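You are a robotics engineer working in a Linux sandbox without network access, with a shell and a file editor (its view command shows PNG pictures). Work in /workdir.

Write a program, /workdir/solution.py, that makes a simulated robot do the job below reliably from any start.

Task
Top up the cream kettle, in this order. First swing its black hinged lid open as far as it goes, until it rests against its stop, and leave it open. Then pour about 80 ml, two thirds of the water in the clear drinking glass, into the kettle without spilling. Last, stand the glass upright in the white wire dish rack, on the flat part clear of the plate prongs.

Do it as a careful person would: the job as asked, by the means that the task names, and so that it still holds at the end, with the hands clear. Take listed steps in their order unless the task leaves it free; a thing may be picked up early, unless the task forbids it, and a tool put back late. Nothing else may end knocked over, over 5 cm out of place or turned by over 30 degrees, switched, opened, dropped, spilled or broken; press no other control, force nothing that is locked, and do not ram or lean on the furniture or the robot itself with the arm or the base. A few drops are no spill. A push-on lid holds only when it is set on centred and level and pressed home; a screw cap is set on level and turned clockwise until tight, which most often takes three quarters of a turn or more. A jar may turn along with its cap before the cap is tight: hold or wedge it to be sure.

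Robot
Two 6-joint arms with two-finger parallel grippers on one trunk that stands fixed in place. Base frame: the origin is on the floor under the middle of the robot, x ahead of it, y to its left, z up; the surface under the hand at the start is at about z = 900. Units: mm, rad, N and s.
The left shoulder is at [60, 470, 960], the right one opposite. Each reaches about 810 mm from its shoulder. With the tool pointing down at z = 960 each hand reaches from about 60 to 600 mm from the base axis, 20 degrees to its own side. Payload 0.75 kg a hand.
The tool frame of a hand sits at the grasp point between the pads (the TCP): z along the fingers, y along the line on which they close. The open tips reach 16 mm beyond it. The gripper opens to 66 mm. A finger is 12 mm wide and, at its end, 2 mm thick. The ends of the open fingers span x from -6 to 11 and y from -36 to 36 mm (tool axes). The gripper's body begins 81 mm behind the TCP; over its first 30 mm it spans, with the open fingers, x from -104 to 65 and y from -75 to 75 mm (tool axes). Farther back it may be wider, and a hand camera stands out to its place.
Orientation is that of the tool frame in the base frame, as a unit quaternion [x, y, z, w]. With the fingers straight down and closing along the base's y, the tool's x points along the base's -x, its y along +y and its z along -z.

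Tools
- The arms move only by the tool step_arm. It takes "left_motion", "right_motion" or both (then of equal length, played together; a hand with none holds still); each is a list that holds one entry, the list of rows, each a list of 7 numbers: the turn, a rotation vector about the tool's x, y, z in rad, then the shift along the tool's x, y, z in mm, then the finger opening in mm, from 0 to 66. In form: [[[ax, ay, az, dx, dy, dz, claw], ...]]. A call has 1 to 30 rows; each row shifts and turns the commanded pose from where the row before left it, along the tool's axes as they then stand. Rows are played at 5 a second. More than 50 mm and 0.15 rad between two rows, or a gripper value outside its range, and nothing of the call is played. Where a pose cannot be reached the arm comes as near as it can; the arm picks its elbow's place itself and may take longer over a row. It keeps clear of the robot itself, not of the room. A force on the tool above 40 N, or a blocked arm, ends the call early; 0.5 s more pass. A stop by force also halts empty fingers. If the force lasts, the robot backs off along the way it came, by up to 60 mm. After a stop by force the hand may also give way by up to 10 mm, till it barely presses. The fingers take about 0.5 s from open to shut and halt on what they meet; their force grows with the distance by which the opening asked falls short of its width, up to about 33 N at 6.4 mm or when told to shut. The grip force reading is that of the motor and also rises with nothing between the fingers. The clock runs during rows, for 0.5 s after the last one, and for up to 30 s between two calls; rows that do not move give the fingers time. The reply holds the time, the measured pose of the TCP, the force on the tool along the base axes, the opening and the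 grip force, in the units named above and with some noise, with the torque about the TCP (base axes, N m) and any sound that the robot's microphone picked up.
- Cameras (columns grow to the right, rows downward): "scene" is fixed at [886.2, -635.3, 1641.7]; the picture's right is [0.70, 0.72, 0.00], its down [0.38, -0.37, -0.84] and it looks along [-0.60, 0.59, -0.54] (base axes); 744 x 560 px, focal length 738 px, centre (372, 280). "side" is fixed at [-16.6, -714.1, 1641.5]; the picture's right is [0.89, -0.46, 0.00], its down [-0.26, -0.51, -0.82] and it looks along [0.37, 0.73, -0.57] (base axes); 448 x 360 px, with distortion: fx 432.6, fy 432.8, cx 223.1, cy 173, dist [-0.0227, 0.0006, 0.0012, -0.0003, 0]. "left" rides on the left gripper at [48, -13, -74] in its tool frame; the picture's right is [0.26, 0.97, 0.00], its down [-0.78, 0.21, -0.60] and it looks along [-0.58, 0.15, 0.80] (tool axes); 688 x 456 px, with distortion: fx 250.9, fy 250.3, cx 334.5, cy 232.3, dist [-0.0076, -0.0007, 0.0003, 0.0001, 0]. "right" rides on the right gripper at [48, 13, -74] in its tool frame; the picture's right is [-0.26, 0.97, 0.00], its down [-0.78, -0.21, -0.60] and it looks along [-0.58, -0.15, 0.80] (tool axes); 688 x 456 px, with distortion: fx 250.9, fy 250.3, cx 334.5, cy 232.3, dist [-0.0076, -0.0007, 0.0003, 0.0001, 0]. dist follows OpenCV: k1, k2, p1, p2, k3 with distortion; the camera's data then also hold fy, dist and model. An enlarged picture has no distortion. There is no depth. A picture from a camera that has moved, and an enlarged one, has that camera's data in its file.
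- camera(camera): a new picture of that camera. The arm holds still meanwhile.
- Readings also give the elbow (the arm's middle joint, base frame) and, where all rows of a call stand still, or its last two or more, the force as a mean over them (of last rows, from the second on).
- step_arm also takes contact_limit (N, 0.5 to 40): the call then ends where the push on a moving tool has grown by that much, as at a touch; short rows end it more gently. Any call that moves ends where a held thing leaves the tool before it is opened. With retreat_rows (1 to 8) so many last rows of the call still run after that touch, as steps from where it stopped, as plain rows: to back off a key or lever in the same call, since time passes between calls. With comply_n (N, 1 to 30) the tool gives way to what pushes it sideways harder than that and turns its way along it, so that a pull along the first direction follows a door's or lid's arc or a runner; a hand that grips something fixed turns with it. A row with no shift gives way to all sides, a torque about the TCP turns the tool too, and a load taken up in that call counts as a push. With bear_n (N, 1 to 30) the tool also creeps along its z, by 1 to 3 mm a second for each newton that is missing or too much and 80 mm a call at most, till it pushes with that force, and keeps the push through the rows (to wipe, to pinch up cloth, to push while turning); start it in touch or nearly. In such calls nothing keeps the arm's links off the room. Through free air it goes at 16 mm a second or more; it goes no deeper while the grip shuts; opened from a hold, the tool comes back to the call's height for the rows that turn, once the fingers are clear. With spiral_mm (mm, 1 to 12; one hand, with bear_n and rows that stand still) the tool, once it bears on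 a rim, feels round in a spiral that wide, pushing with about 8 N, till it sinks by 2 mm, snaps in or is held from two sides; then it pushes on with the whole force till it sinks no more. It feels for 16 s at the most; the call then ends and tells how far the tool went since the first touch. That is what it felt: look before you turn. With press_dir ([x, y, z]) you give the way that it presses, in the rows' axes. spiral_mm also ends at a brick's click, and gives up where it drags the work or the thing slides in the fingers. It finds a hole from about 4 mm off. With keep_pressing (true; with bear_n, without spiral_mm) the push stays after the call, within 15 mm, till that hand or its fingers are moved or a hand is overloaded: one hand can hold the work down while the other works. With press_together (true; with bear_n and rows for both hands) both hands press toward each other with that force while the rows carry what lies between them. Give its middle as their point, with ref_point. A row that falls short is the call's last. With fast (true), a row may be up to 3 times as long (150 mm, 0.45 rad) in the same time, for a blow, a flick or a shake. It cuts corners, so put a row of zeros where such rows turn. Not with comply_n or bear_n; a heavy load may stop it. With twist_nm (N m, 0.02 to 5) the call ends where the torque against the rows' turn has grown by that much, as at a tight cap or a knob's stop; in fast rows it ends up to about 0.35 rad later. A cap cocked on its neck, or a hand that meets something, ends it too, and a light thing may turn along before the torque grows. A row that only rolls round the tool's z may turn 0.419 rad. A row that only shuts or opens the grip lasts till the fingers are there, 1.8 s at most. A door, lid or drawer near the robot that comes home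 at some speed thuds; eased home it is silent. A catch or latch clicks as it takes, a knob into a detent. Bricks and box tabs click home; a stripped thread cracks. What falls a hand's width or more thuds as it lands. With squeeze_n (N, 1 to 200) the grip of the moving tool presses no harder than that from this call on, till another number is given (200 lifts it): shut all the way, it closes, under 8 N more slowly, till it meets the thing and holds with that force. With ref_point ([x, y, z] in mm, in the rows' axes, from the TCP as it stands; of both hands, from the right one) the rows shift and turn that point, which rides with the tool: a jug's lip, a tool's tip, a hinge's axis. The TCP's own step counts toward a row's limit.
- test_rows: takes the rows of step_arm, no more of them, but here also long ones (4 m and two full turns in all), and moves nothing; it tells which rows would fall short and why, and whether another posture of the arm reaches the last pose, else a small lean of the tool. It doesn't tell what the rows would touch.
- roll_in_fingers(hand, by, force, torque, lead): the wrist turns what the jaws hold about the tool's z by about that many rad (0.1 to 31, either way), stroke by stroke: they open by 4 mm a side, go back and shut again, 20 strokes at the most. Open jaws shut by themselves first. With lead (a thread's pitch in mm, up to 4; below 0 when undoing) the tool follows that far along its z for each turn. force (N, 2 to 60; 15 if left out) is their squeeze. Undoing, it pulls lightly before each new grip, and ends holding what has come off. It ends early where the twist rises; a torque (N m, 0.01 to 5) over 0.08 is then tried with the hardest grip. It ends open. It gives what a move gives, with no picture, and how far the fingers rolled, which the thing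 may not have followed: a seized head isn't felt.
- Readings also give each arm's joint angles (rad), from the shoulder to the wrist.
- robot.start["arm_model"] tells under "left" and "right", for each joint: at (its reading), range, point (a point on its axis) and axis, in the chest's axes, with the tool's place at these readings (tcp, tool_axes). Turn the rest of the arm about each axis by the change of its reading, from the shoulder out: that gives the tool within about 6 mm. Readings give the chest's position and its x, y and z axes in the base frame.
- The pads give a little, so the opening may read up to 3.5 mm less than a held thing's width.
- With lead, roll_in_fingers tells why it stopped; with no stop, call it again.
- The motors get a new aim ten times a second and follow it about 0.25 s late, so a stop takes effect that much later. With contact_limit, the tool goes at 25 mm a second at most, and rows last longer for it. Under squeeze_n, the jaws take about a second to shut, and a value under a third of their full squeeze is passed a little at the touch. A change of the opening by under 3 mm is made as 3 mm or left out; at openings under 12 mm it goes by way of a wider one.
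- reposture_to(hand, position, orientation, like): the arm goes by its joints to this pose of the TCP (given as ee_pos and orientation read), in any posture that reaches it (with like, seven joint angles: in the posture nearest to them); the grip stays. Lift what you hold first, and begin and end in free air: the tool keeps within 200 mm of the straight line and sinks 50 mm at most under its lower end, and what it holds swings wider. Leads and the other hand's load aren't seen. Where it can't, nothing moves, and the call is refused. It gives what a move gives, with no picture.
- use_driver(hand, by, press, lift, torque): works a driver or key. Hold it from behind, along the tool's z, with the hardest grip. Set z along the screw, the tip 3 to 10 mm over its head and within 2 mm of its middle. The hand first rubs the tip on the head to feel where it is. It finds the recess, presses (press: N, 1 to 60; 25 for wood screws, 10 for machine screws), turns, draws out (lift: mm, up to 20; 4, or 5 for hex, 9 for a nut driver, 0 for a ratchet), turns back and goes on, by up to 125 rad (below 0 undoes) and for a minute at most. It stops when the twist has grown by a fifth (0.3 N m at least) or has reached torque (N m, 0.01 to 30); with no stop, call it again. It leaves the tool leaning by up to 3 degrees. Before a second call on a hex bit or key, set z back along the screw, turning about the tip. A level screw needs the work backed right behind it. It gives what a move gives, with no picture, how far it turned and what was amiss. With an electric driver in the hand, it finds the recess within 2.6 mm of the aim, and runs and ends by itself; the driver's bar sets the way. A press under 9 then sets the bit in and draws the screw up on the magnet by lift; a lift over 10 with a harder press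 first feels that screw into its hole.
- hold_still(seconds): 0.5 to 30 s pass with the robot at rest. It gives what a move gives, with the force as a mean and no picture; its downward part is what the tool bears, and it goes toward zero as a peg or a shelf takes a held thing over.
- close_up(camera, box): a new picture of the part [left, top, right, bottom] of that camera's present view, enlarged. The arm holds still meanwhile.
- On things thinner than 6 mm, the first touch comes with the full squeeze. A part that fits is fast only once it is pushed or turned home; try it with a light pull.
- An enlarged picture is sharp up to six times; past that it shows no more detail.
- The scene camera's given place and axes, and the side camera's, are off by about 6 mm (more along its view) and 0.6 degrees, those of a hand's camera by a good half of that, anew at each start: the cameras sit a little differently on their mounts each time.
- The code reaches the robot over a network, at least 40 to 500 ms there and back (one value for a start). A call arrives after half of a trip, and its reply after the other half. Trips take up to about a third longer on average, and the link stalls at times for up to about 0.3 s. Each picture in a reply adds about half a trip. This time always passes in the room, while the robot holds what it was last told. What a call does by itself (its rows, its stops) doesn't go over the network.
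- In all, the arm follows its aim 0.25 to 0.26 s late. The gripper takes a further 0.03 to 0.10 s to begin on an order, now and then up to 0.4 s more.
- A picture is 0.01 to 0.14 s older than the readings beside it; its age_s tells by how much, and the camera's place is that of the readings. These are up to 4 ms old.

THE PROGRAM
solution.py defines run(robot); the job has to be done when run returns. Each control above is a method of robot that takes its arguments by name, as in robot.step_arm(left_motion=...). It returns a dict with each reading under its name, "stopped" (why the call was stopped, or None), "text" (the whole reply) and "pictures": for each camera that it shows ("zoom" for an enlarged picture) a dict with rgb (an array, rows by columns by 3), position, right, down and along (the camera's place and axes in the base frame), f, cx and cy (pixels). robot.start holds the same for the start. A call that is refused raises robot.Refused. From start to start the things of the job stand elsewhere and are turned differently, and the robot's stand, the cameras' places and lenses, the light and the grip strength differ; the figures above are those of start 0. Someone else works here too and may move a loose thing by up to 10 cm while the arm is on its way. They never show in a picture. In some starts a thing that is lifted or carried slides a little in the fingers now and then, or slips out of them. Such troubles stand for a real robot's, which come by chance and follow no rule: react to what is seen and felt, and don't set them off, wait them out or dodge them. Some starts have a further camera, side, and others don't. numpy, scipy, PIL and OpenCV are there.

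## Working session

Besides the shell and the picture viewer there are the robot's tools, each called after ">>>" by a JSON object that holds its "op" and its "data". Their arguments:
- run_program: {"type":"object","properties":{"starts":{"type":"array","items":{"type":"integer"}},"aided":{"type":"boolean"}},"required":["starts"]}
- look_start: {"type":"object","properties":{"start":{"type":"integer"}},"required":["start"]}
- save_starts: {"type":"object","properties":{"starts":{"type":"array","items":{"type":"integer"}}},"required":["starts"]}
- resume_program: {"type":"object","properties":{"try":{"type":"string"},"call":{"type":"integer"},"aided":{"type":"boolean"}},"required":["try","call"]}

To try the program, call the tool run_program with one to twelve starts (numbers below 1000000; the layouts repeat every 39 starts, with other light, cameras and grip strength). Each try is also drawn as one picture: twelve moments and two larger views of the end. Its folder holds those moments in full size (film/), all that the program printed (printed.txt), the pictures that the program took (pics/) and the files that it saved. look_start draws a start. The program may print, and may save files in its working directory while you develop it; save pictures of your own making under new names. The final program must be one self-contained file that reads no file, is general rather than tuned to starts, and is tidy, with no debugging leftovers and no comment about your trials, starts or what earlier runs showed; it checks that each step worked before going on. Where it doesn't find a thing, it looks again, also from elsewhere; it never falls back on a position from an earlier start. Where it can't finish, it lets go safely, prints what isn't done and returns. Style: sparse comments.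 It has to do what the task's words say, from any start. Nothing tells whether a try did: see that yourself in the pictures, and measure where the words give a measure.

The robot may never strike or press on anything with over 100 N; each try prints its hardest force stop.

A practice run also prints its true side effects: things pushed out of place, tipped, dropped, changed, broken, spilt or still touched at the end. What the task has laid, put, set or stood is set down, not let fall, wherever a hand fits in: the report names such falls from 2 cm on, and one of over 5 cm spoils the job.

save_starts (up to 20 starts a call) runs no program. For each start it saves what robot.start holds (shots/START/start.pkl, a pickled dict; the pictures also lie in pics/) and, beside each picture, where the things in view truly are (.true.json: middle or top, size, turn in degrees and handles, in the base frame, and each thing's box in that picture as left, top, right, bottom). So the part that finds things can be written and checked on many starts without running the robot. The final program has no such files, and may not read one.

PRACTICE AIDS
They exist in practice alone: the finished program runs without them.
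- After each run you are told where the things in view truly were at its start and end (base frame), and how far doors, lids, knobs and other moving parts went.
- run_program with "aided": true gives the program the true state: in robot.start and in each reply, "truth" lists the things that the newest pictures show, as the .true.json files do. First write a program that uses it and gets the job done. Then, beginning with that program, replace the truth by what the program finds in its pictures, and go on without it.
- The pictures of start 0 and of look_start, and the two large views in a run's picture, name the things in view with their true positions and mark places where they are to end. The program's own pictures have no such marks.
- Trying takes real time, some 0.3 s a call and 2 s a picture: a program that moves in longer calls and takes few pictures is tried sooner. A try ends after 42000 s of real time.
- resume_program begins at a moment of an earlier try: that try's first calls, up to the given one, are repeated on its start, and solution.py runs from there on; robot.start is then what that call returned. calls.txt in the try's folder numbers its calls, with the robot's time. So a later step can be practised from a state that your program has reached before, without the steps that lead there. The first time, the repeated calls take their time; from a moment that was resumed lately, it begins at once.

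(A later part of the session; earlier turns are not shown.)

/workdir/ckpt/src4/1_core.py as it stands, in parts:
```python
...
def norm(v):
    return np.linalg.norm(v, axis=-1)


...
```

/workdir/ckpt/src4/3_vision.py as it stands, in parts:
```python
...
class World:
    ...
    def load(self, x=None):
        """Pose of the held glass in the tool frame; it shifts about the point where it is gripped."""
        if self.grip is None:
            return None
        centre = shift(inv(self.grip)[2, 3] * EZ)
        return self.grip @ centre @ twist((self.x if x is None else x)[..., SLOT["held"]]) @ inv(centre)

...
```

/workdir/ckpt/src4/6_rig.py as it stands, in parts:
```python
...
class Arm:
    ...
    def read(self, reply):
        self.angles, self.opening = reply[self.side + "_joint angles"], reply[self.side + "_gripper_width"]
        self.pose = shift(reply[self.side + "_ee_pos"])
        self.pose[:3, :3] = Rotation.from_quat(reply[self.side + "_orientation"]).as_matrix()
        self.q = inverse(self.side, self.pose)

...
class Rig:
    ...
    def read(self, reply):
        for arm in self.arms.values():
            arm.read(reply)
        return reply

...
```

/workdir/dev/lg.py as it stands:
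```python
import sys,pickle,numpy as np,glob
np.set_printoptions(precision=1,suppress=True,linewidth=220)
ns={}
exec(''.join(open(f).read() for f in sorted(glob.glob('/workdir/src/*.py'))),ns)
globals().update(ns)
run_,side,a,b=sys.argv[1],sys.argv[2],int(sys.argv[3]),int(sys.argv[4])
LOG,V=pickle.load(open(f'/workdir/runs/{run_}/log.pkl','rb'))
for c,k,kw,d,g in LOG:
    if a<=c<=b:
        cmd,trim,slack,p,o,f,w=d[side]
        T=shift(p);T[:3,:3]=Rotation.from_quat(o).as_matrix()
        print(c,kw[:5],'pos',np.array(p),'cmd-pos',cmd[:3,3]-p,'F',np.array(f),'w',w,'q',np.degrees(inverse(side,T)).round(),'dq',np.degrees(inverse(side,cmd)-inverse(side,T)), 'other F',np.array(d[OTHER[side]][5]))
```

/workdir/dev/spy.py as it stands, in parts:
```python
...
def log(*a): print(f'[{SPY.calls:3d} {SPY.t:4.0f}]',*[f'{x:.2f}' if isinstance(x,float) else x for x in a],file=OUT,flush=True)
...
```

```bash
cd /workdir && cat src/3_vision.py src/4_find.py
```

```text
# ---------------------------------------------------------------- pictures

def sample(image, u):
    """Image values at pixel positions of any shape."""
    flat = u.reshape(-1, 2).astype(np.float32)
    flat = np.pad(flat, ((0, -len(flat) % 1024), (0, 0))).reshape(-1, 1024, 2)
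    values = cv2.remap(image, flat, None, cv2.INTER_LINEAR, borderMode=cv2.BORDER_REPLICATE)
    return values.reshape((-1,) + image.shape[2:])[:u[..., 0].size].reshape(u.shape[:-1] + image.shape[2:])


def camera_pose(picture):
    U, _, V = np.linalg.svd(np.column_stack([picture["right"], picture["down"], picture["along"]]))
    T = shift(picture["position"])
    T[:3, :3] = U @ V
    return T


class View:
    """A picture without distortion, with the joint angles and openings of both arms at its time."""

    def __init__(self, camera, picture, joints, openings):
        self.camera, self.joints, self.openings = camera, joints, openings
        self.told = camera_pose(picture)
        self.f, self.centre = picture["f"], np.array([picture["cx"], picture["cy"]])
        self.rgb = np.ascontiguousarray(picture["rgb"])
        if picture.get("dist") is not None:
            K = np.array([[self.f, 0, self.centre[0]], [0, self.f, self.centre[1]], [0, 0, 1]])
            lens = K.copy()
            lens[1, 1] = picture.get("fy", self.f)
            self.rgb = cv2.undistort(self.rgb, lens, np.array(picture["dist"], float), None, K)
        self.size = np.array(self.rgb.shape[1::-1])
        grey = self.rgb.astype(np.float32).mean(2)
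        self.log = np.log(cv2.GaussianBlur(grey, (0, 0), 0.7) + 0.1 * np.percentile(grey, 75) + 1)
        self.slopes = {}

    def colours(self, blur):
        """Logarithms of red, green and blue."""
        return np.log(cv2.GaussianBlur(self.rgb.astype(np.float32), (0, 0), max(0.7, blur)) + 8)

    def pixels(self, p):
        return self.centre + self.f * p[..., :2] / np.maximum(p[..., 2:], 1)

    def shows(self, p, border=4):
        u = self.pixels(p)
        return (p[..., 2] > 25) & (u > border).all(-1) & (u < self.size - border).all(-1)

    def normals(self, p, along, bright):
        """Pixel positions of marks and their normals, which point to the brighter side."""
        u = self.pixels(p)
        t = unit(self.pixels(p + along) - u)
        n = np.stack([-t[..., 1], t[..., 0]], -1)
        return u, n * np.where(((self.pixels(p + bright) - u) * n).sum(-1) < 0, -1, 1)[..., None]

    def support(self, poses, m, blur):
        """How well marks lie on lines and edges, for many poses in the camera's frame."""
        if blur not in self.slopes:
            gy, gx = np.gradient(cv2.GaussianBlur(self.log, (0, 0), blur) * blur)
            (hxy, hxx), hyy = np.gradient(gx * blur), np.gradient(gy * blur)[0]
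            self.slopes[blur] = np.dstack([gx, gy]), np.dstack([hxx, hxy, hyy])
        scores, kind = [], m[:, 9]
        for T in np.array_split(poses, 1 + len(poses) * len(m) // 200000):
            R = np.swapaxes(T[:, :3, :3], 1, 2)
            p = place(T, m[:, :3])
            u, n = self.normals(p, m[:, 3:6] @ R, m[:, 6:9] @ R)
            step = (sample(self.slopes[blur][0], u) * n).sum(-1)
            bend = (sample(self.slopes[blur][1], u) * vec(n[..., 0] ** 2, 2 * n[..., 0] * n[..., 1], n[..., 1] ** 2)).sum(-1)
            response = np.choose(kind.astype(int), [-bend / 0.04, bend / 0.02, step / 0.12, abs(step) / 0.08])
            scores.append((np.tanh(response) * self.shows(p)).mean(1))
        return np.concatenate(scores)

    def match(self, m, reach):
        """For marks in the camera's frame: the best fitting pixel within reach, the normal, and a weight."""
        u, n = self.normals(m[:, :3], m[:, 3:6], m[:, 6:9])
        t = np.stack([n[:, 1], -n[:, 0]], -1)[:, None]
        half = m[:, 10:] * self.f / np.maximum(m[:, 2:3], 1) / 2
        s = np.arange(-reach, reach + 0.1, 0.5)

        def profile(offset):
            at = u[:, None] + (s + offset)[..., None] * n[:, None]
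            return sample(self.log, np.stack([at - 1.5 * t, at, at + 1.5 * t])).mean(0)

        middle = (profile(0.4 * half) + profile(-0.4 * half)) / 2
        a, b = profile(half + 1.3), profile(-half - 1.3)
        high, low = np.maximum(a, b), np.minimum(a, b)
        response = np.choose(m[:, 9:10].astype(int), [middle - 0.7 * high - 0.3 * low, 0.7 * low + 0.3 * high - middle,
                                                      a - b, high - low])
        best = (np.minimum(response, 0.2 + 0.2 * response) * np.exp(-0.5 * (s / reach) ** 2)).argmax(1)
        best, rows = np.clip(best, 1, len(s) - 2), np.arange(len(m))
        before, peak, after = (response[rows, best + k] for k in (-1, 0, 1))
        offset = s[best] + 0.5 * np.clip(0.5 * (before - after) / np.minimum(before - 2 * peak + after, -1e-6), -1, 1)
        return u + offset[:, None] * n, n, np.clip((peak - 0.025) / 0.08, 0, 1)


# ---------------------------------------------------------------- what is known of the room and the robot

SPREADS = {"left": np.r_[rad([0.9, 0.5, 0.5, 3, 1.6, 2.3]), 5, 5, 4], "left lens": np.r_[rad([0.35] * 3), 4, 4, 4],
           "scene": np.r_[rad([0.5] * 3), 6, 6, 10], "jitter": np.r_[rad([0.08] * 3), 0.4, 0.4, 0.4],
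           "kettle": np.array([15, 15, rad(10)]), "lid": np.array([1e-4]), "glass": np.array([15.0, 15]),
           "rack": np.array([15, 15, rad(2)]), "held": np.r_[rad([0.7, 2, 0.01]), 1.5, 0.5, 2]}
SPREADS.update({"right": SPREADS["left"], "right lens": SPREADS["left lens"], "side": SPREADS["scene"]})
SLOT = {name: slice(end - len(SPREADS[name]), end)
        for name, end in zip(SPREADS, np.cumsum([len(s) for s in SPREADS.values()]))}
ROUGHNESS = {"body": 0.7, "kettle": 0.7, "lid": 1.0, "glass": 0.4, "held": 0.4, "rack": 0.3, "fingers": 0.2}


class World:
    """Mean and covariance of the arms' and cameras' errors and of the things' places."""

    def __init__(self):
        spread = np.concatenate(list(SPREADS.values()))
        self.x, self.P = np.zeros(len(spread)), np.diag(spread ** 2)
        self.known = set()
        self.hand, self.grip = None, None  # who holds the glass, and its pose in that tool's frame
        self.floor = COUNTER  # what the glass stands on

    def __getitem__(self, name):
        return self.x[SLOT[name]]

    def copy(self):
        return deepcopy(self)

    def reset(self, name, value=0.0, spread=None):
        k = SLOT[name]
        self.x[k], self.P[k], self.P[:, k] = value, 0, 0
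        self.P[k, k] = np.diag(np.square(SPREADS[name] if spread is None else spread))
        self.known.add(name)

    def loosen(self, name, spread):
        self.P[SLOT[name], SLOT[name]] += np.diag(np.square(spread))

    def tool(self, side, q, x=None):
        """True tool pose at these joint readings."""
        e = (self.x if x is None else x)[..., SLOT[side]]
        return shift(e[..., 6:]) @ forward(side, q + e[..., :6])

    def joints(self, side, T):
        """The joint readings at which the tool truly has the pose T."""
        return inverse(side, shift(-self[side][6:]) @ T) - self[side][:6]

    def balls(self, side, q, opening, load=None):
        centres, radii = arm_balls(side, q + self[side][:6], opening, load)
        return centres + self[side][6:], radii

    def load(self, x=None):
        """Pose of the held glass in the tool frame; it shifts about the point where it is gripped."""
        if self.grip is None:
            return None
        centre = shift(inv(self.grip)[2, 3] * EZ)
        return self.grip @ centre @ twist((self.x if x is None else x)[..., SLOT["held"]]) @ inv(centre)

    def pose(self, name, view=None, x=None):
        x = self.x if x is None else x
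        if name == "fingers":
            return self.tool(view.camera, view.joints[view.camera], x)
        if name == "held":
            return self.tool(self.hand, view.joints[self.hand], x) @ self.load(x)
        if name == "lid":
            return self.pose("kettle", view, x) @ lid_pose(x[..., SLOT["lid"]][..., 0])
        v = x[..., SLOT[name if name in SLOT else "kettle"]]
        return shift(vec(v[..., 0], v[..., 1], self.floor if name == "glass" else COUNTER)) @ spin(2, v[..., 2] if v.shape[-1] > 2 else 0)

    def eye(self, view, x=None):
        """True pose of the camera."""
        x = self.x if x is None else x
        side = view.camera
        if side not in SHOULDER:
            return view.told @ twist(x[..., SLOT[side]])
        q = view.joints[side]
        return self.tool(side, q, x) @ inv(forward(side, q)) @ view.told @ twist(x[..., SLOT[side + " lens"]])

    def relative(self, view, names, x):
        """Poses of things in the camera's frame."""
        eye = inv(self.eye(view, x))
        shaken = twist(x[..., SLOT["jitter"]]) @ eye
        on_hand = {"fingers"} | ({"held"} if view.camera == self.hand else set())
        return np.stack([(eye if name in on_hand else shaken) @ self.pose(name, view, x) for name in names], -3)

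    def hidden(self, view, points, name):
        """Which points are behind the kettle, an arm or the camera's own fingers."""
        camera = self.eye(view)
        eye = camera[:3, 3]
        rays, length = unit(eye - points), norm(eye - points)
        hidden = np.zeros(len(points), bool)
        if "kettle" in self.known:
            steps = np.arange(6, 600, 7.0)
            p = place(inv(self.pose("kettle")), points[:, None] + steps[:, None] * rays[:, None])
            inside = (norm(p[..., :2]) < np.interp(p[..., 2], KETTLE_Z, KETTLE_R) - 2) & (p[..., 2] < KETTLE_TOP)
            if name != "lid":
                inside |= lid_distance(p, self["lid"][0]) < (3 if name in ("glass", "held", "rack") else 0)
            hidden |= (inside & (steps < length[:, None])).any(1)
        for side in SHOULDER:
            if side == view.camera:
                hidden |= self.behind_fingers(view, camera, points)
                continue
            centres, radii = self.balls(side, view.joints[side], view.openings[side])
            offset = centres - points[:, None]
            depth = (offset * rays[:, None]).sum(-1)
            hidden |= ((depth > 0) & (depth < length[:, None]) & (norm(offset) ** 2 - depth ** 2 < radii ** 2)).any(1)
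        return hidden

    def behind_fingers(self, view, camera, points):
        mask = np.zeros(view.log.shape, np.uint8)
        T = inv(camera) @ self.pose("fingers", view)
        for hull in both_fingers(FINGER_HULL, view.openings[view.camera]):
            p = place(T, np.linspace(hull[:, None], hull[None], 8).reshape(-1, 3))
            cv2.fillConvexPoly(mask, cv2.convexHull(view.pixels(p[p[:, 2] > 4]).astype(np.int32)), 1)
        return sample(cv2.dilate(mask, np.ones((9, 9), np.uint8)), view.pixels(place(inv(camera), points))) > 0

    def visible_marks(self, view, name):
        """The marks of a thing that this picture should show, in the thing's own frame."""
        T, camera = self.pose(name, view), self.eye(view)
        eye = (inv(T) @ camera)[:3, 3]
        if name == "fingers":
            return finger_marks(view.openings[view.camera])
        if name == "rack":
            m = RACK_MARKS
        elif name == "body":
            m = kettle_body_marks(eye)
        elif name == "kettle":
            m = np.vstack([kettle_body_marks(eye), handle_marks(eye)])
        elif name == "ends":
            m = np.vstack([handle_marks(eye), spout_marks()])
        elif name == "lid":
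            m = lid_marks(eye, self["lid"][0] > 0.15)
        elif name == "held":
            m = np.vstack([glass_marks(eye), foot_marks(eye)])
        else:
            m = glass_marks(eye)
        m = m[view.shows(place(inv(camera) @ T, m[:, :3]))]
        return m[~self.hidden(view, place(T, m[:, :3]), name)] if len(m) else m

    def fitted(self, view, names, tries=6):
        """A copy that has taken in the picture, with the share of each thing's marks that lie on their edges."""
        result = self.copy()
        result.reset("jitter")
        fit = Fit(result, view, names)
        if not fit.names:
            return result, {}
        guesses = fit.guesses(tries) if tries else [(np.zeros(len(self.x)), 7)]
        best = max((fit.refine(z, reach) for z, reach in guesses), key=lambda r: r[0])
        _, z, shares, information = fit.refine(best[1], 3)
        result.x = fit.x + fit.L @ z
        result.P = fit.L @ inv(information) @ fit.L.T
        return result, shares


class Fit:
    """Fits things to one picture; z counts in standard deviations from what was known before."""

    def __init__(self, world, view, names):
        self.world, self.view, self.wanted = world, view, names
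        self.x = world.x.copy()
        values, axes = np.linalg.eigh(world.P / np.outer(*[np.sqrt(np.diag(world.P))] * 2))
        self.L = np.sqrt(np.diag(world.P))[:, None] * axes * np.sqrt(np.maximum(values, 1e-12))
        self.linearise(np.zeros(len(self.x)))

    def linearise(self, z):
        self.world.x = x = self.x + self.L @ z
        seen = {name: self.world.visible_marks(self.view, name) for name in self.wanted}
        self.names = [name for name in self.wanted if len(seen[name]) >= 12]
        self.marks = [seen[name] for name in self.names]
        if self.names:
            T = self.world.relative(self.view, self.names, np.vstack([x, x + 1e-3 * self.L.T]))
            turn = untwist(T[1:] @ inv(T[0]))[..., :3]
            self.J = np.concatenate([turn, T[1:, :, :3, 3] - T[0, :, :3, 3]], -1).transpose(1, 2, 0) / 1e-3

    def seen(self, z):
        """All marks in the camera's frame, and how their pixels move with z."""
        poses = self.world.relative(self.view, self.names, self.x + self.L @ z)
        parts, slopes = [moved(T, m) for T, m in zip(poses, self.marks)], []
        for T, m, J in zip(poses, parts, self.J):
            p = m[:, :3]
            dp = np.cross(J[:3].T, (p - T[:3, 3])[:, None]) + J[3:].T
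            depth = np.maximum(p[:, 2], 25)[:, None, None]
            slopes.append(self.view.f / depth * (dp[..., :2] - dp[..., 2:] * p[:, None, :2] / depth))
        return np.vstack(parts), np.vstack(slopes)

    def guesses(self, count):
        """Starting points from a coarse search along the least certain directions."""
        zero = np.zeros(len(self.x))
        _, G = self.seen(zero)
        _, size, axes = np.linalg.svd(G.transpose(0, 2, 1).reshape(-1, len(zero)) / np.sqrt(len(G)), full_matrices=False)
        size = size[:4][size[:4] > 1.5]
        if not len(size):
            return [(zero, 5)]
        step = 3.0
        while np.prod(2 * np.ceil(2.8 * size / step) + 1) > 12000:
            step *= 1.15
        ranges = [np.arange(-np.ceil(2.8 * s / step), np.ceil(2.8 * s / step) + 1) * step / s for s in size]
        z = grid(*ranges) @ axes[:len(size)]
        poses = self.world.relative(self.view, self.names, self.x + z @ self.L.T)
        thin = 1 + len(G) // 220
        score = sum(self.view.support(poses[:, k], m[::thin], round(0.5 * step, 1)) * len(m) / len(G)
                    for k, m in enumerate(self.marks)) - 0.002 * norm(z) ** 2
        return [(z[i], 1.5 * step) for i in peaks(score.reshape([len(r) for r in ranges]), count)] + [(zero, 8)]

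    def refine(self, z, reach):
        names = self.names
        self.linearise(z)
        if not self.names:
            self.linearise(0 * z)
            return -np.inf, 0 * z, dict.fromkeys(names, 0.0), np.eye(len(z))
        owner = np.repeat(np.arange(len(self.names)), [len(m) for m in self.marks])
        rough = np.array([ROUGHNESS[name] for name in self.names])[owner]
        for reach in np.geomspace(reach, 3, 6 if reach > 3 else 3):
            m, G = self.seen(z)
            sigma = np.hypot(0.5, rough * self.view.f / np.maximum(m[:, 2], 25))
            found, n, weight = self.view.match(m, np.ceil(max(reach, 2 * np.median(sigma))))
            weight = weight * self.view.shows(m[:, :3])
            A = (G * n[:, None]).sum(-1)
            gap = ((found - self.view.pixels(m[:, :3])) * n).sum(1) + A @ z
            for scale in (reach / 2, reach / 3, reach / 4):
                w = weight / (1 + ((gap - A @ z) / np.maximum(scale, sigma)) ** 2) ** 2 / (2 * sigma) ** 2
                information = np.eye(len(z)) + (A.T * w) @ A
                z = np.linalg.solve(information, (A.T * w) @ gap)
        good = weight * np.exp(-0.5 * ((gap - A @ z) / (1.2 * sigma)) ** 2)
        shares = {name: good[owner == k].mean() for k, name in enumerate(self.names)}
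        return (good - 0.2).sum() - 0.5 * z @ z, z, shares, information


def peaks(score, count, size=3):
    """Flat indices of the highest local maxima."""
    top = np.flatnonzero(score == maximum_filter(score, size))
    return top[np.argsort(-score.flat[top])[:count]]


# ---------------------------------------------------------------- finding things

ENOUGH = {"body": 0.4, "kettle": 0.36, "lid": 0.45, "glass": 0.33, "held": 0.25, "rack": 0.35, "fingers": 0.45}
CELL = 5.0
CELLS = vec(np.arange(170, 640, CELL)[:, None], np.arange(-200, 520, CELL), COUNTER)
RACK_ECHOES = np.vstack([grid([0], np.arange(-90, 91, 15), [0]), grid([-55, 55], [-25, 0, 25], [0])])


def water_tint(view, p):
    """How much the picture at these points of the camera's frame is a clear, faintly bluish patch of a glass's size."""
    colours, around = view.colours(3 * view.f / np.median(p[:, 2])), compass(rad(np.arange(0, 360, 30)))
    inside, beyond = (sample(colours, view.pixels(p[:, None] + r * around)) for r in (12, 46))
    change = inside.mean(1, keepdims=True) - beyond
    red, green, blue = np.moveaxis(change, -1, 0)
    clear = (abs(change).max(-1) < 0.4) & (abs(green - blue) < 0.12)
    return (np.tanh((np.minimum(green, blue) - red) / 0.05) * clear).mean(1)


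def likely_spots(world, view, name, turn, count):
    """The places on the counter where the picture looks most like the thing."""
    camera = world.eye(view)
    eye, by_hand = camera[:3, 3], view.camera in SHOULDER
    step = {"body": 7, "rack": 5, "glass": 3}[name]
    xs, ys = np.arange(200, 900 if name == "rack" else 640, step), np.arange(-600, 700, step)
    spots = vec(*grid(xs, ys).T, COUNTER)
    p = place(inv(camera), spots + 100 * EZ)
    seen = view.shows(p, -60 if name == "rack" else 8) & (norm(p) < (800 if by_hand else 1800))
    for other, distance in (("rack", rack_distance), ("kettle", kettle_distance)):
        if other in world.known:
            seen &= distance(place(inv(world.pose(other)), spots)) > 5
    if not seen.any():
        return []
    typical = np.array([350 if by_hand else 900, 0, eye[2] - COUNTER])
    if name == "rack":
        m = RACK_MARKS[::3]
    else:
        m = kettle_body_marks(typical)[::2] if name == "body" else glass_marks(typical)[:100:3]
        turn = bearing(eye - spots[seen])
    score = np.full(len(spots), -1.0)
    blur = round(max(1, 0.45 * step * view.f / np.median(p[seen, 2])), 1)
    score[seen] = view.support(inv(camera) @ shift(spots[seen]) @ spin(2, turn), m, blur)
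    if name == "glass":
        score[seen] += 0.45 * water_tint(view, place(inv(camera), spots[seen] + 55 * EZ))
    return [spots[i] for i in peaks(score.reshape(len(xs), len(ys)), count, 21 if name == "glass" else 3) if seen[i]]


def located(world, views, name, turn=0.0):
    """A copy of the world with the thing where the pictures together show it best, or None."""
    slot = "kettle" if name == "body" else name

    def tried(view, spots):
        for spot in spots:
            trial = world.copy()
            trial.reset(slot, [*spot[:2], turn][:len(SPREADS[slot])], [40, 40, 0.05][:len(SPREADS[slot])])
            trial, shares = trial.fitted(view, [name], 0)
            yield shares.get(name, 0), spot, view, trial

    trials = []
    for view in views:
        found = sorted(tried(view, likely_spots(world, view, name, turn, 8 if name == "rack" else 4)), key=lambda t: -t[0])
        reached = 0.2
        while name == "rack" and found and found[0][0] > reached + 0.04:  # its wires repeat, so a fit may be some wires off
            reached = found[0][0]
            found = sorted([*found, *tried(view, place(shift(found[0][1]) @ spin(2, turn), RACK_ECHOES))], key=lambda t: -t[0])
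        trials += found[:2]
    best, best_score = None, 0.12
    for share, _, source, trial in trials:
        score = share - ENOUGH[name]
        for view in views if score > 0 else []:
            if view is not source:
                both, shares = trial.fitted(view, [name])
                extra = shares.get(name, ENOUGH[name]) - ENOUGH[name]
                score, trial = score + extra, both if extra > 0 else trial
        if score > best_score:
            best, best_score = trial, score
    return best


def best_angle(world, views, slot, angles, names):
    """The value of the kettle's or the lid's angle that suits the pictures best."""
    trial, scores = world.copy(), np.zeros(len(angles))
    for (k, angle), view, name in itertools.product(enumerate(angles), views, names):
        trial[slot][-1] = angle
        m, T = trial.visible_marks(view, name), trial.relative(view, [name], trial.x)
        if len(m):
            blur = np.clip(np.round(4 * view.f / norm(T[0, :3, 3] + 150 * T[0, :3, 2])) / 2, 1.5, 5)
            scores[k] += view.support(T, m, blur)[0] * (len(m) if slot == "kettle" else min(len(m), 20))
    return angles[scores.argmax()]


def held_in(world, views, score):
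    """A score for the pictures of the held glass, and the world that has taken in those that suit it."""
    for view in views:
        fitted, shares = world.fitted(view, ["held"])
        share = shares.get("held", 0)
        world, score = fitted if share > ENOUGH["held"] else world, score + share
    return score, world


def water_level(world, view):
    """Height of the water in the standing glass, and how clearly its bluish surface shows there."""
    T = world.relative(view, ["glass"], world.x)[0]
    blue = view.colours(0.4 * view.f / T[2, 3]) @ np.float32([-1, 0.5, 0.5])
    levels, around = np.arange(GLASS_FLOOR + 3, GLASS_H - 8, 0.25)[:, None], rad(np.arange(0, 360, 4))
    inside, beyond = (sample(blue, view.pixels(place(T, vec(r * np.cos(around), r * np.sin(around), levels))))
                      for r in (bore(levels) - 1.8, bore(levels) + 1.8))
    score = np.tanh((inside - beyond) / 0.06).mean(1)
    return levels[score.argmax(), 0], score.max()


def bare_votes(world, view):
    """For each cell of the counter: 1 where the picture shows it smooth and bare, -1 where not, 0 where it is hidden."""
    camera, cells = world.eye(view), CELLS.reshape(-1, 3)
    p = place(inv(camera), cells)
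    flat = sample(cv2.GaussianBlur(view.log, (0, 0), 1.5), view.pixels(p)).reshape(CELLS.shape[:2])
    rays = np.linspace(cells, cells + 250 * unit(camera[:3, 3] - cells), 20)
    seen = view.shows(p) & (glass_distance(place(inv(world.pose("glass")), rays)).min(0) > 0)
    if seen.any():
        seen[seen] = ~world.hidden(view, cells[seen], "counter")
    return np.where(np.hypot(*np.gradient(flat)) < 0.07, 1, -1) * binary_erosion(seen.reshape(flat.shape))


def bare_spots(world, votes):
    """The glass's own place, and the places on the same stretch of counter that have room for it."""
    centre = world.pose("glass")[:3, 3]
    distance = norm(CELLS - centre)
    blots = label(votes <= 0, np.ones((3, 3)))[0]
    bare = (blots == 0) | (np.bincount(blots.flat)[blots] < 5) | (distance < 45) & (votes == 0)
    room = CELL * distance_transform_edt(np.pad(bare, 1))[1:-1, 1:-1] > 39
    regions = label(room)[0]
    beside = room & (distance < 150) & (CELLS[..., 0] > centre[0] - 20)
    good = room & (regions == np.bincount(regions[beside], minlength=1).argmax()) & (distance < 300)
    row, column = np.indices(good.shape)
    return [centre, *CELLS[good & (column % 4 == 0) & ((row % 4 == 0) | ~np.roll(good, 1, 0))]]
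```

```bash
cd /workdir/dev && grep -n "pull_knob\|TROUBLE\|REPLY" ../runs/021_start31/log.txt | head -20; python lg.py 021_start31 left 38 58
```

```text
44:[ 54   98] REPLY stopped in row 5 (left hand): the force on the tool passed its limit at 40 N (the readings are from after the stop); the commanded pose is now the measured one
45:[ 54   98] pull_knob TROUBLE the left arm was stopped (stopped in row 5 (left hand): the force on the tool passed its limit at 40 N (the readings are from after the stop); the commanded pose is now the measured one)
49:[ 63  119] swing_lid TROUBLE the left arm was stopped (stopped in row 5 (left hand): the force on the tool passed its limit at 40 N (the readings are from after the stop); the commanded pose is now the measured one)
107:[144  253] REPLY heard: crash, thud | stopped in row 10 (right hand): the held thing left the tool; the commanded pose is now the measured one
108:[144  253] pour TROUBLE the right arm was stopped (stopped in row 10 (right hand): the held thing left the tool; the commanded pose is now the measured one)
163:[235  359] find TROUBLE could not find the glass
164:[235  359] water TROUBLE could not find the glass
203:[297  432] find TROUBLE could not find the glass
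204:[297  432] water TROUBLE could not find the glass
251:[373  527] water TROUBLE could not get a clear view of the glass
299:[453  611] find TROUBLE could not find the glass
300:[453  611] water TROUBLE could not find the glass
333:[508  671] find TROUBLE could not find the glass
334:[508  671] water TROUBLE could not find the glass
38 left_ pos [ 392.1 -118.2 1123.6] cmd-pos [-1.5  3.9 22.8] F [  5.  -11.3   3.1] w 49.9 q [-67.  32.  54.  37.  39. -41.] dq [ 0.  -1.6 -0.4  0.1 -0.2  0.1] other F [ 4.1  6.1 27.1]
39 left_ pos [ 392.9 -117.6 1123.1] cmd-pos [-2.3  3.3 23.3] F [ 1.1 -2.4  0.4] w 22.7 q [-67.  32.  54.  37.  38. -41.] dq [-0.1 -1.6 -0.6 -0.  -0.1  0.3] other F [ 3.1  4.9 27.1]
40 left_ pos [ 392.7 -117.6 1123.5] cmd-pos [-2.1  8.2 48.9] F [  4.8 -12.   -2.6] w 22.7 q [-67.  32.  54.  37.  38. -41.] dq [ 0.1 -3.1 -1.2  0.8 -0.7 -0.1] other F [ 2.9  4.8 26.6]
41 left_ pos [ 393.6 -118.  1125. ] cmd-pos [-3.4 10.4 56.9] F [  7.3 -22.8  -0.6] w 22.7 q [-67.  31.  54.  37.  38. -41.] dq [ 0.  -3.7 -1.5  0.8 -0.3  0.2] other F [ 3.2  2.5 28.4]
42 left_ pos [ 393.9 -116.4 1136.3] cmd-pos [-4.1 10.7 55. ] F [ -1.4   5.4 -13. ] w 23.0 q [-67.  31.  53.  38.  38. -42.] dq [ 0.1 -3.6 -1.4  0.2 -0.5  1.1] other F [ 2.7  0.6 28.4]
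43 left_ pos [ 394.2 -116.3 1136.5] cmd-pos [-2.1  4.1 22.4] F [ 0.9 -9.5  4.7] w 23.0 q [-67.  31.  53.  38.  38. -42.] dq [-0.1 -1.5 -0.5  0.3 -0.1 -0.4] other F [ 3.8  3.4 28. ]
44 left_ pos [ 388.1 -101.6 1153.6] cmd-pos [-2.7  9.  31.9] F [  9.7 -25.4   5.4] w 22.7 q [-67.  25.  63.  47.  30. -54.] dq [ 0.2 -2.7 -0.2 -0.6 -0.3  1.1] other F [ 3.3  6.2 27.6]
45 left_ pos [ 381.6  -80.7 1170.3] cmd-pos [-2.8  8.7 28.7] F [  7.8 -22.    4.9] w 22.1 q [-66.  19.  73.  61.  24. -70.] dq [ 0.2 -2.4 -0.2 -0.2 -0.4  0.8] other F [ 2.7  6.2 27.8]
46 left_ pos [ 377.1  -64.3 1176.7] cmd-pos [-3.9 10.4 26.9] F [  7.2 -18.    2.5] w 21.8 q [-66.  15.  80.  77.  21. -89.] dq [ 0.1 -2.7  0.4  1.  -0.2 -0.4] other F [ 1.7  6.1 27.5]
47 left_ pos [ 372.8  -49.9 1178.5] cmd-pos [-3.5  8.7 25.5] F [  7.  -17.7   1.6] w 20.8 q [ -66.   12.   86.   92.   20. -105.] dq [ 0.2 -2.4  0.   0.8 -0.3 -0. ] other F [ 2.4  5.9 27.7]
48 left_ pos [ 370.8  -42.6 1178.4] cmd-pos [-3.8  9.1 24.9] F [  9.8 -17.8   0.6] w 20.8 q [ -65.   10.   89.  101.   20. -115.] dq [ 0.  -2.4  0.2  1.5  0.2 -0.6] other F [ 1.1  5.3 27.9]
49 left_ pos [ 369.   -37.7 1178. ] cmd-pos [-5.4  6.7 24.7] F [ 10.4 -16.5   2.3] w 20.8 q [ -65.    9.   91.  108.   20. -123.] dq [-0.3 -2.2 -0.4 -1.1  0.3  2.3] other F [ 2.2  5.4 27. ]
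50 left_ pos [ 368.1  -34.4 1177.5] cmd-pos [-6.5  6.6 24.3] F [ 10.  -16.7   1.4] w 20.8 q [ -65.    9.   93.  112.   21. -127.] dq [-0.4 -2.3 -0.2 -0.4  0.3  1.3] other F [ 1.8  5.5 28.3]
51 left_ pos [ 365.7  -32.7 1177.5] cmd-pos [-5.   8.8 23.3] F [ 14.7 -23.1   3.4] w 20.8 q [ -65.    8.   94.  115.   22. -129.] dq [-0.1 -2.4  0.4  1.2  0.3 -0.9] other F [-0.1  6.6 28. ]
52 left_ pos [ 363.5  -30.4 1177.7] cmd-pos [-0.8 12.1 21.8] F [ 14.4 -28.4   4.4] w 20.8 q [ -65.    8.   95.  119.   22. -134.] dq [ 0.2 -2.4  0.6  0.7  0.9 -0.8] other F [-0.6  7.  26.9]
53 left_ pos [ 361.   -27.8 1177.3] cmd-pos [ 0.3 12.9 20.7] F [ 16.2 -32.2   6.7] w 20.8 q [ -65.    7.   96.  124.   23. -138.] dq [ 0.4 -2.5  0.7  0.2  0.7 -0.6] other F [-3.   9.3 27.3]
54 left_ pos [ 359.2  -25.7 1177.5] cmd-pos [ 1.1 14.4 18.8] F [-1.5  2.7 -1.5] w 20.8 q [ -65.    7.   98.  128.   24. -143.] dq [ 0.5 -2.6  0.9 -0.3  0.6 -0.5] other F [ 0.6 -1.8 -0.6]
55 hand pos [ 359.1  -25.7 1177.5] cmd-pos [0.1 0.  0. ] F [-2.7  1.3 -3.7] w 20.8 q [ -65.    7.   98.  127.   24. -142.] dq [ 0.1 -0.   0.   0.4 -0.1 -0.3] other F [ 1.2 -1.5  0.6]
56 left_ pos [ 359.2  -25.8 1177.5] cmd-pos [-1.4  3.8 16.2] F [-4.   2.9 -2.2] w 20.8 q [ -65.    7.   98.  128.   24. -143.] dq [-0.  -1.1 -0.5  0.3  0.3 -0.3] other F [ 0.3 -1.8  0.3]
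57 left_ pos [ 359.3  -25.8 1177.6] cmd-pos [-1.5  3.8 16.1] F [-1.3  1.8 -0.7] w 37.8 q [ -65.    7.   98.  128.   24. -143.] dq [-0.  -1.1 -0.5  0.3  0.3 -0.3] other F [ 0.5 -1.7  0.1]
58 left_ pos [ 317.    17.4 1179. ] cmd-pos [-3.   6.7 18.9] F [  8.5 -13.1   0.1] w 37.8 q [ -69.   -3.  110.  127.   28. -143.] dq [-0.1 -1.9 -0.2 -0.2  0.2  0.3] other F [ 0.5 -1.1  0.2]
```

```bash
cd /workdir; grep -h "pull_knob\|review_lid" runs/021_*/log.txt | cut -c1-200
```

```text
[ 50  102] pull_knob TROUBLE the left arm was stopped (stopped in row 4 (left hand): the force on the tool passed its limit at 40 N (the readings are from after the stop); the commanded pose is now th
[ 65  140] review_lid -> None cpu 1 K [-1. -5.] 0 lid 81.70 81 G [-4.2 -4.2] [442.0, 344.0, 956.0] 0
[ 44  104] pull_knob left -> None cpu 0 K [ 3. -2.] 1 lid 82.00 82 G [-0.4 -2.5] [456.0, 206.0, 956.0] 0
[ 58  141] review_lid -> None cpu 1 K [ 1. -3.] 0 lid 82.00 82 G [-0.3 -2.5] [456.0, 206.0, 956.0] 0
[ 49  112] pull_knob right -> None cpu 0 K [-2. -2.] -1 lid 82.00 82 G [-2.  -1.4] [312.0, 133.0, 956.0] 0
[ 63  147] review_lid -> None cpu 1 K [-4. -1.] 0 lid 82.00 82 G [-2.  -1.2] [312.0, 133.0, 956.0] 0
[ 54   98] pull_knob TROUBLE the left arm was stopped (stopped in row 5 (left hand): the force on the tool passed its limit at 40 N (the readings are from after the stop); the commanded pose is now th
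[ 69  135] review_lid -> None cpu 1 K [ 0. -3.] 0 lid 81.90 81 G [-1.2 -3.2] [431.0, 127.0, 956.0] 0
[ 48  126] pull_knob right -> None cpu 0 K [3. 1.] 0 lid 82.00 82 G [0.8 2. ] [333.0, 198.0, 956.0] 0
[ 62  166] review_lid -> None cpu 1 K [2. 2.] -1 lid 81.90 82 G [0.6 1.9] [333.0, 198.0, 956.0] 0
[ 51  100] pull_knob left -> None cpu 0 K [1. 2.] 1 lid 82.00 82 G [-1.3  4.9] [277.0, 279.0, 956.0] 0
[ 65  139] review_lid -> None cpu 1 K [-1.  5.] 0 lid 82.00 78 G [-2.   4.9] [277.0, 279.0, 956.0] 0
[ 49   95] pull_knob left -> None cpu 0 K [ 6. -7.] -2 lid 82.00 82 G [-2.  -0.4] [310.0, 246.0, 956.0] 0
[ 63  129] review_lid -> None cpu 1 K [-3. -1.] -2 lid 81.90 82 G [-2.  -0.5] [310.0, 246.0, 956.0] 0
[ 54  102] pull_knob TROUBLE the left arm was stopped (stopped in row 5 (left hand): the force on the tool passed its limit at 40 N (the readings are from after the stop); the commanded pose is now th
[ 69  135] review_lid -> None cpu 1 K [ 2. -2.] 0 lid 81.90 82 G [ 0.7 -0.9] [334.0, 198.0, 956.0] 0
[ 47  125] pull_knob right -> None cpu 0 K [-0. -2.] 0 lid 82.00 82 G [-2.  -0.5] [407.0, 230.0, 956.0] 0
[ 61  169] review_lid -> None cpu 1 K [-2. -1.] 0 lid 82.00 82 G [-2.1 -0.6] [407.0, 230.0, 956.0] 0
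[ 55  118] pull_knob right -> None cpu 0 K [ 2. -0.] -1 lid 82.00 82 G [1.7 0.1] [354.0, 339.0, 956.0] 0
[ 69  154] review_lid -> None cpu 1 K [2. 0.] 0 lid 82.00 81 G [ 1.7 -0.1] [354.0, 339.0, 956.0] 0
[ 54  113] pull_knob right -> None cpu 0 K [1. 1.] 0 lid 82.00 82 G [2.8 1. ] [388.0, 262.0, 956.0] 0
[ 68  149] review_lid -> None cpu 1 K [0. 2.] 0 lid 81.90 81 G [2.8 1. ] [388.0, 262.0, 956.0] 0
[ 48   97] pull_knob TROUBLE the left arm was stopped (stopped in row 7 (left hand): the force on the tool passed its limit at 40 N (the readings are from after the stop); the commanded pose is now th
[ 64  134] review_lid -> None cpu 1 K [-0. -1.] 1 lid 82.00 81 G [0.8 1.4] [299.0, 315.0, 956.0] 0
```

```bash
cd /workdir/dev && cat > t15.py <<'E'
import sys,pickle,numpy as np,glob,re
np.set_printoptions(precision=1,suppress=True,linewidth=220)
for d in sorted(glob.glob('/workdir/runs/02[01]_start*')):
    txt=open(d+'/log.txt').read()
    m=re.search(r'\[ *(\d+) +\d+\] pull_knob (.*)',txt)
    if not m: continue
    n=int(m.group(1))
    bs=[x for x in re.finditer(r'\[ *(\d+) +\d+\] bear (\w+)',txt) if int(x.group(1))<n]
    b=int(bs[-1].group(1)); side=bs[-1].group(2)
    LOG,V=pickle.load(open(d+'/log.pkl','rb'))
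    L=[l for l in LOG if b+1<=l[0]<=n]
    P=np.array([l[3][side][3] for l in L]); F=np.array([l[3][side][5] for l in L])
    dP=np.diff(P,axis=0); u=dP[3]/np.linalg.norm(dP[3]); u[2]=0; u/=np.linalg.norm(u)
    print(d[-14:],side[0],'STOP' if 'TROUBLE' in m.group(2) else '    ',' '.join(f'{a:.1f}/{-f:.0f}' for a,f in zip((dP@u)[3:],(F[1:]@u)[3:])))
E
python t15.py
```

```text
ns/020_start10 l      12.6/14 7.9/13 3.5/18 1.7/26
ns/020_start17 r      11.8/2 7.8/3 3.9/1 2.5/3 1.5/8 1.8/11 1.3/13
ns/020_start18 l      13.1/15 6.8/15 5.1/16 3.5/14 2.9/22 1.5/25
ns/020_start20 r      13.3/0 8.5/2 4.0/3 3.4/3 1.1/7
ns/020_start22 r      15.9/1 8.5/-1 5.0/-1 4.0/-1 1.5/1
ns/020_start24 r      15.1/22 8.8/20 5.3/19 3.3/20 3.7/23 3.0/28 4.4/31 3.8/34
ns/020_start25 l      14.0/2 6.9/3 3.8/3 4.1/3 5.6/3 1.0/5
ns/020_start26 r      13.8/2 7.5/2 3.2/2 4.0/5 0.7/7
ns/020_start27 r      7.0/2 4.3/1 2.5/1 0.7/5
ns/020_start29 r      12.8/2 8.6/3 4.7/3 2.5/3 0.8/13
ns/020_start30 r      12.7/12 7.2/3 3.8/9 3.0/-2 1.1/7
ns/020_start31 l      13.5/18 9.0/16 2.4/16 4.1/16 2.5/27 3.2/31 1.8/33
ns/021_start23 l STOP 13.1/20 8.6/19 3.6/19 3.0/29 3.9/32 3.0/36 3.1/-4
ns/021_start28 l      13.4/13 9.2/10 4.4/3 3.8/2 3.1/2 1.4/10
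ns/021_start29 r      13.5/2 9.1/2 4.0/3 2.9/6 0.9/13
ns/021_start31 l STOP 15.0/19 7.6/20 5.2/19 3.4/19 2.3/26 2.8/31 3.2/35 2.5/-3
ns/021_start32 r      14.1/-1 8.7/-3 4.1/2 3.8/2 0.8/4
ns/021_start33 l      12.4/12 8.5/10 5.8/8 2.6/7 2.2/17 1.6/17
ns/021_start34 l      13.2/13 6.7/15 4.9/14 3.8/17 2.0/24 2.7/27 2.5/30 2.9/31
ns/021_start35 l STOP 15.8/14 7.4/15 3.5/22 1.8/28 1.9/32 2.1/-3
ns/021_start36 r      13.8/6 6.8/-2 4.4/2 3.4/-3 2.1/-1 0.9/-0
ns/021_start37 r      12.6/12 8.1/12 5.3/10 4.2/13 0.4/15
ns/021_start38 r      14.1/3 8.5/1 3.3/1 3.3/3 0.8/6
uns/021_start6 l STOP 13.4/14 7.7/14 4.0/13 2.9/20 1.9/26 2.8/27 2.2/32 2.8/-2
```

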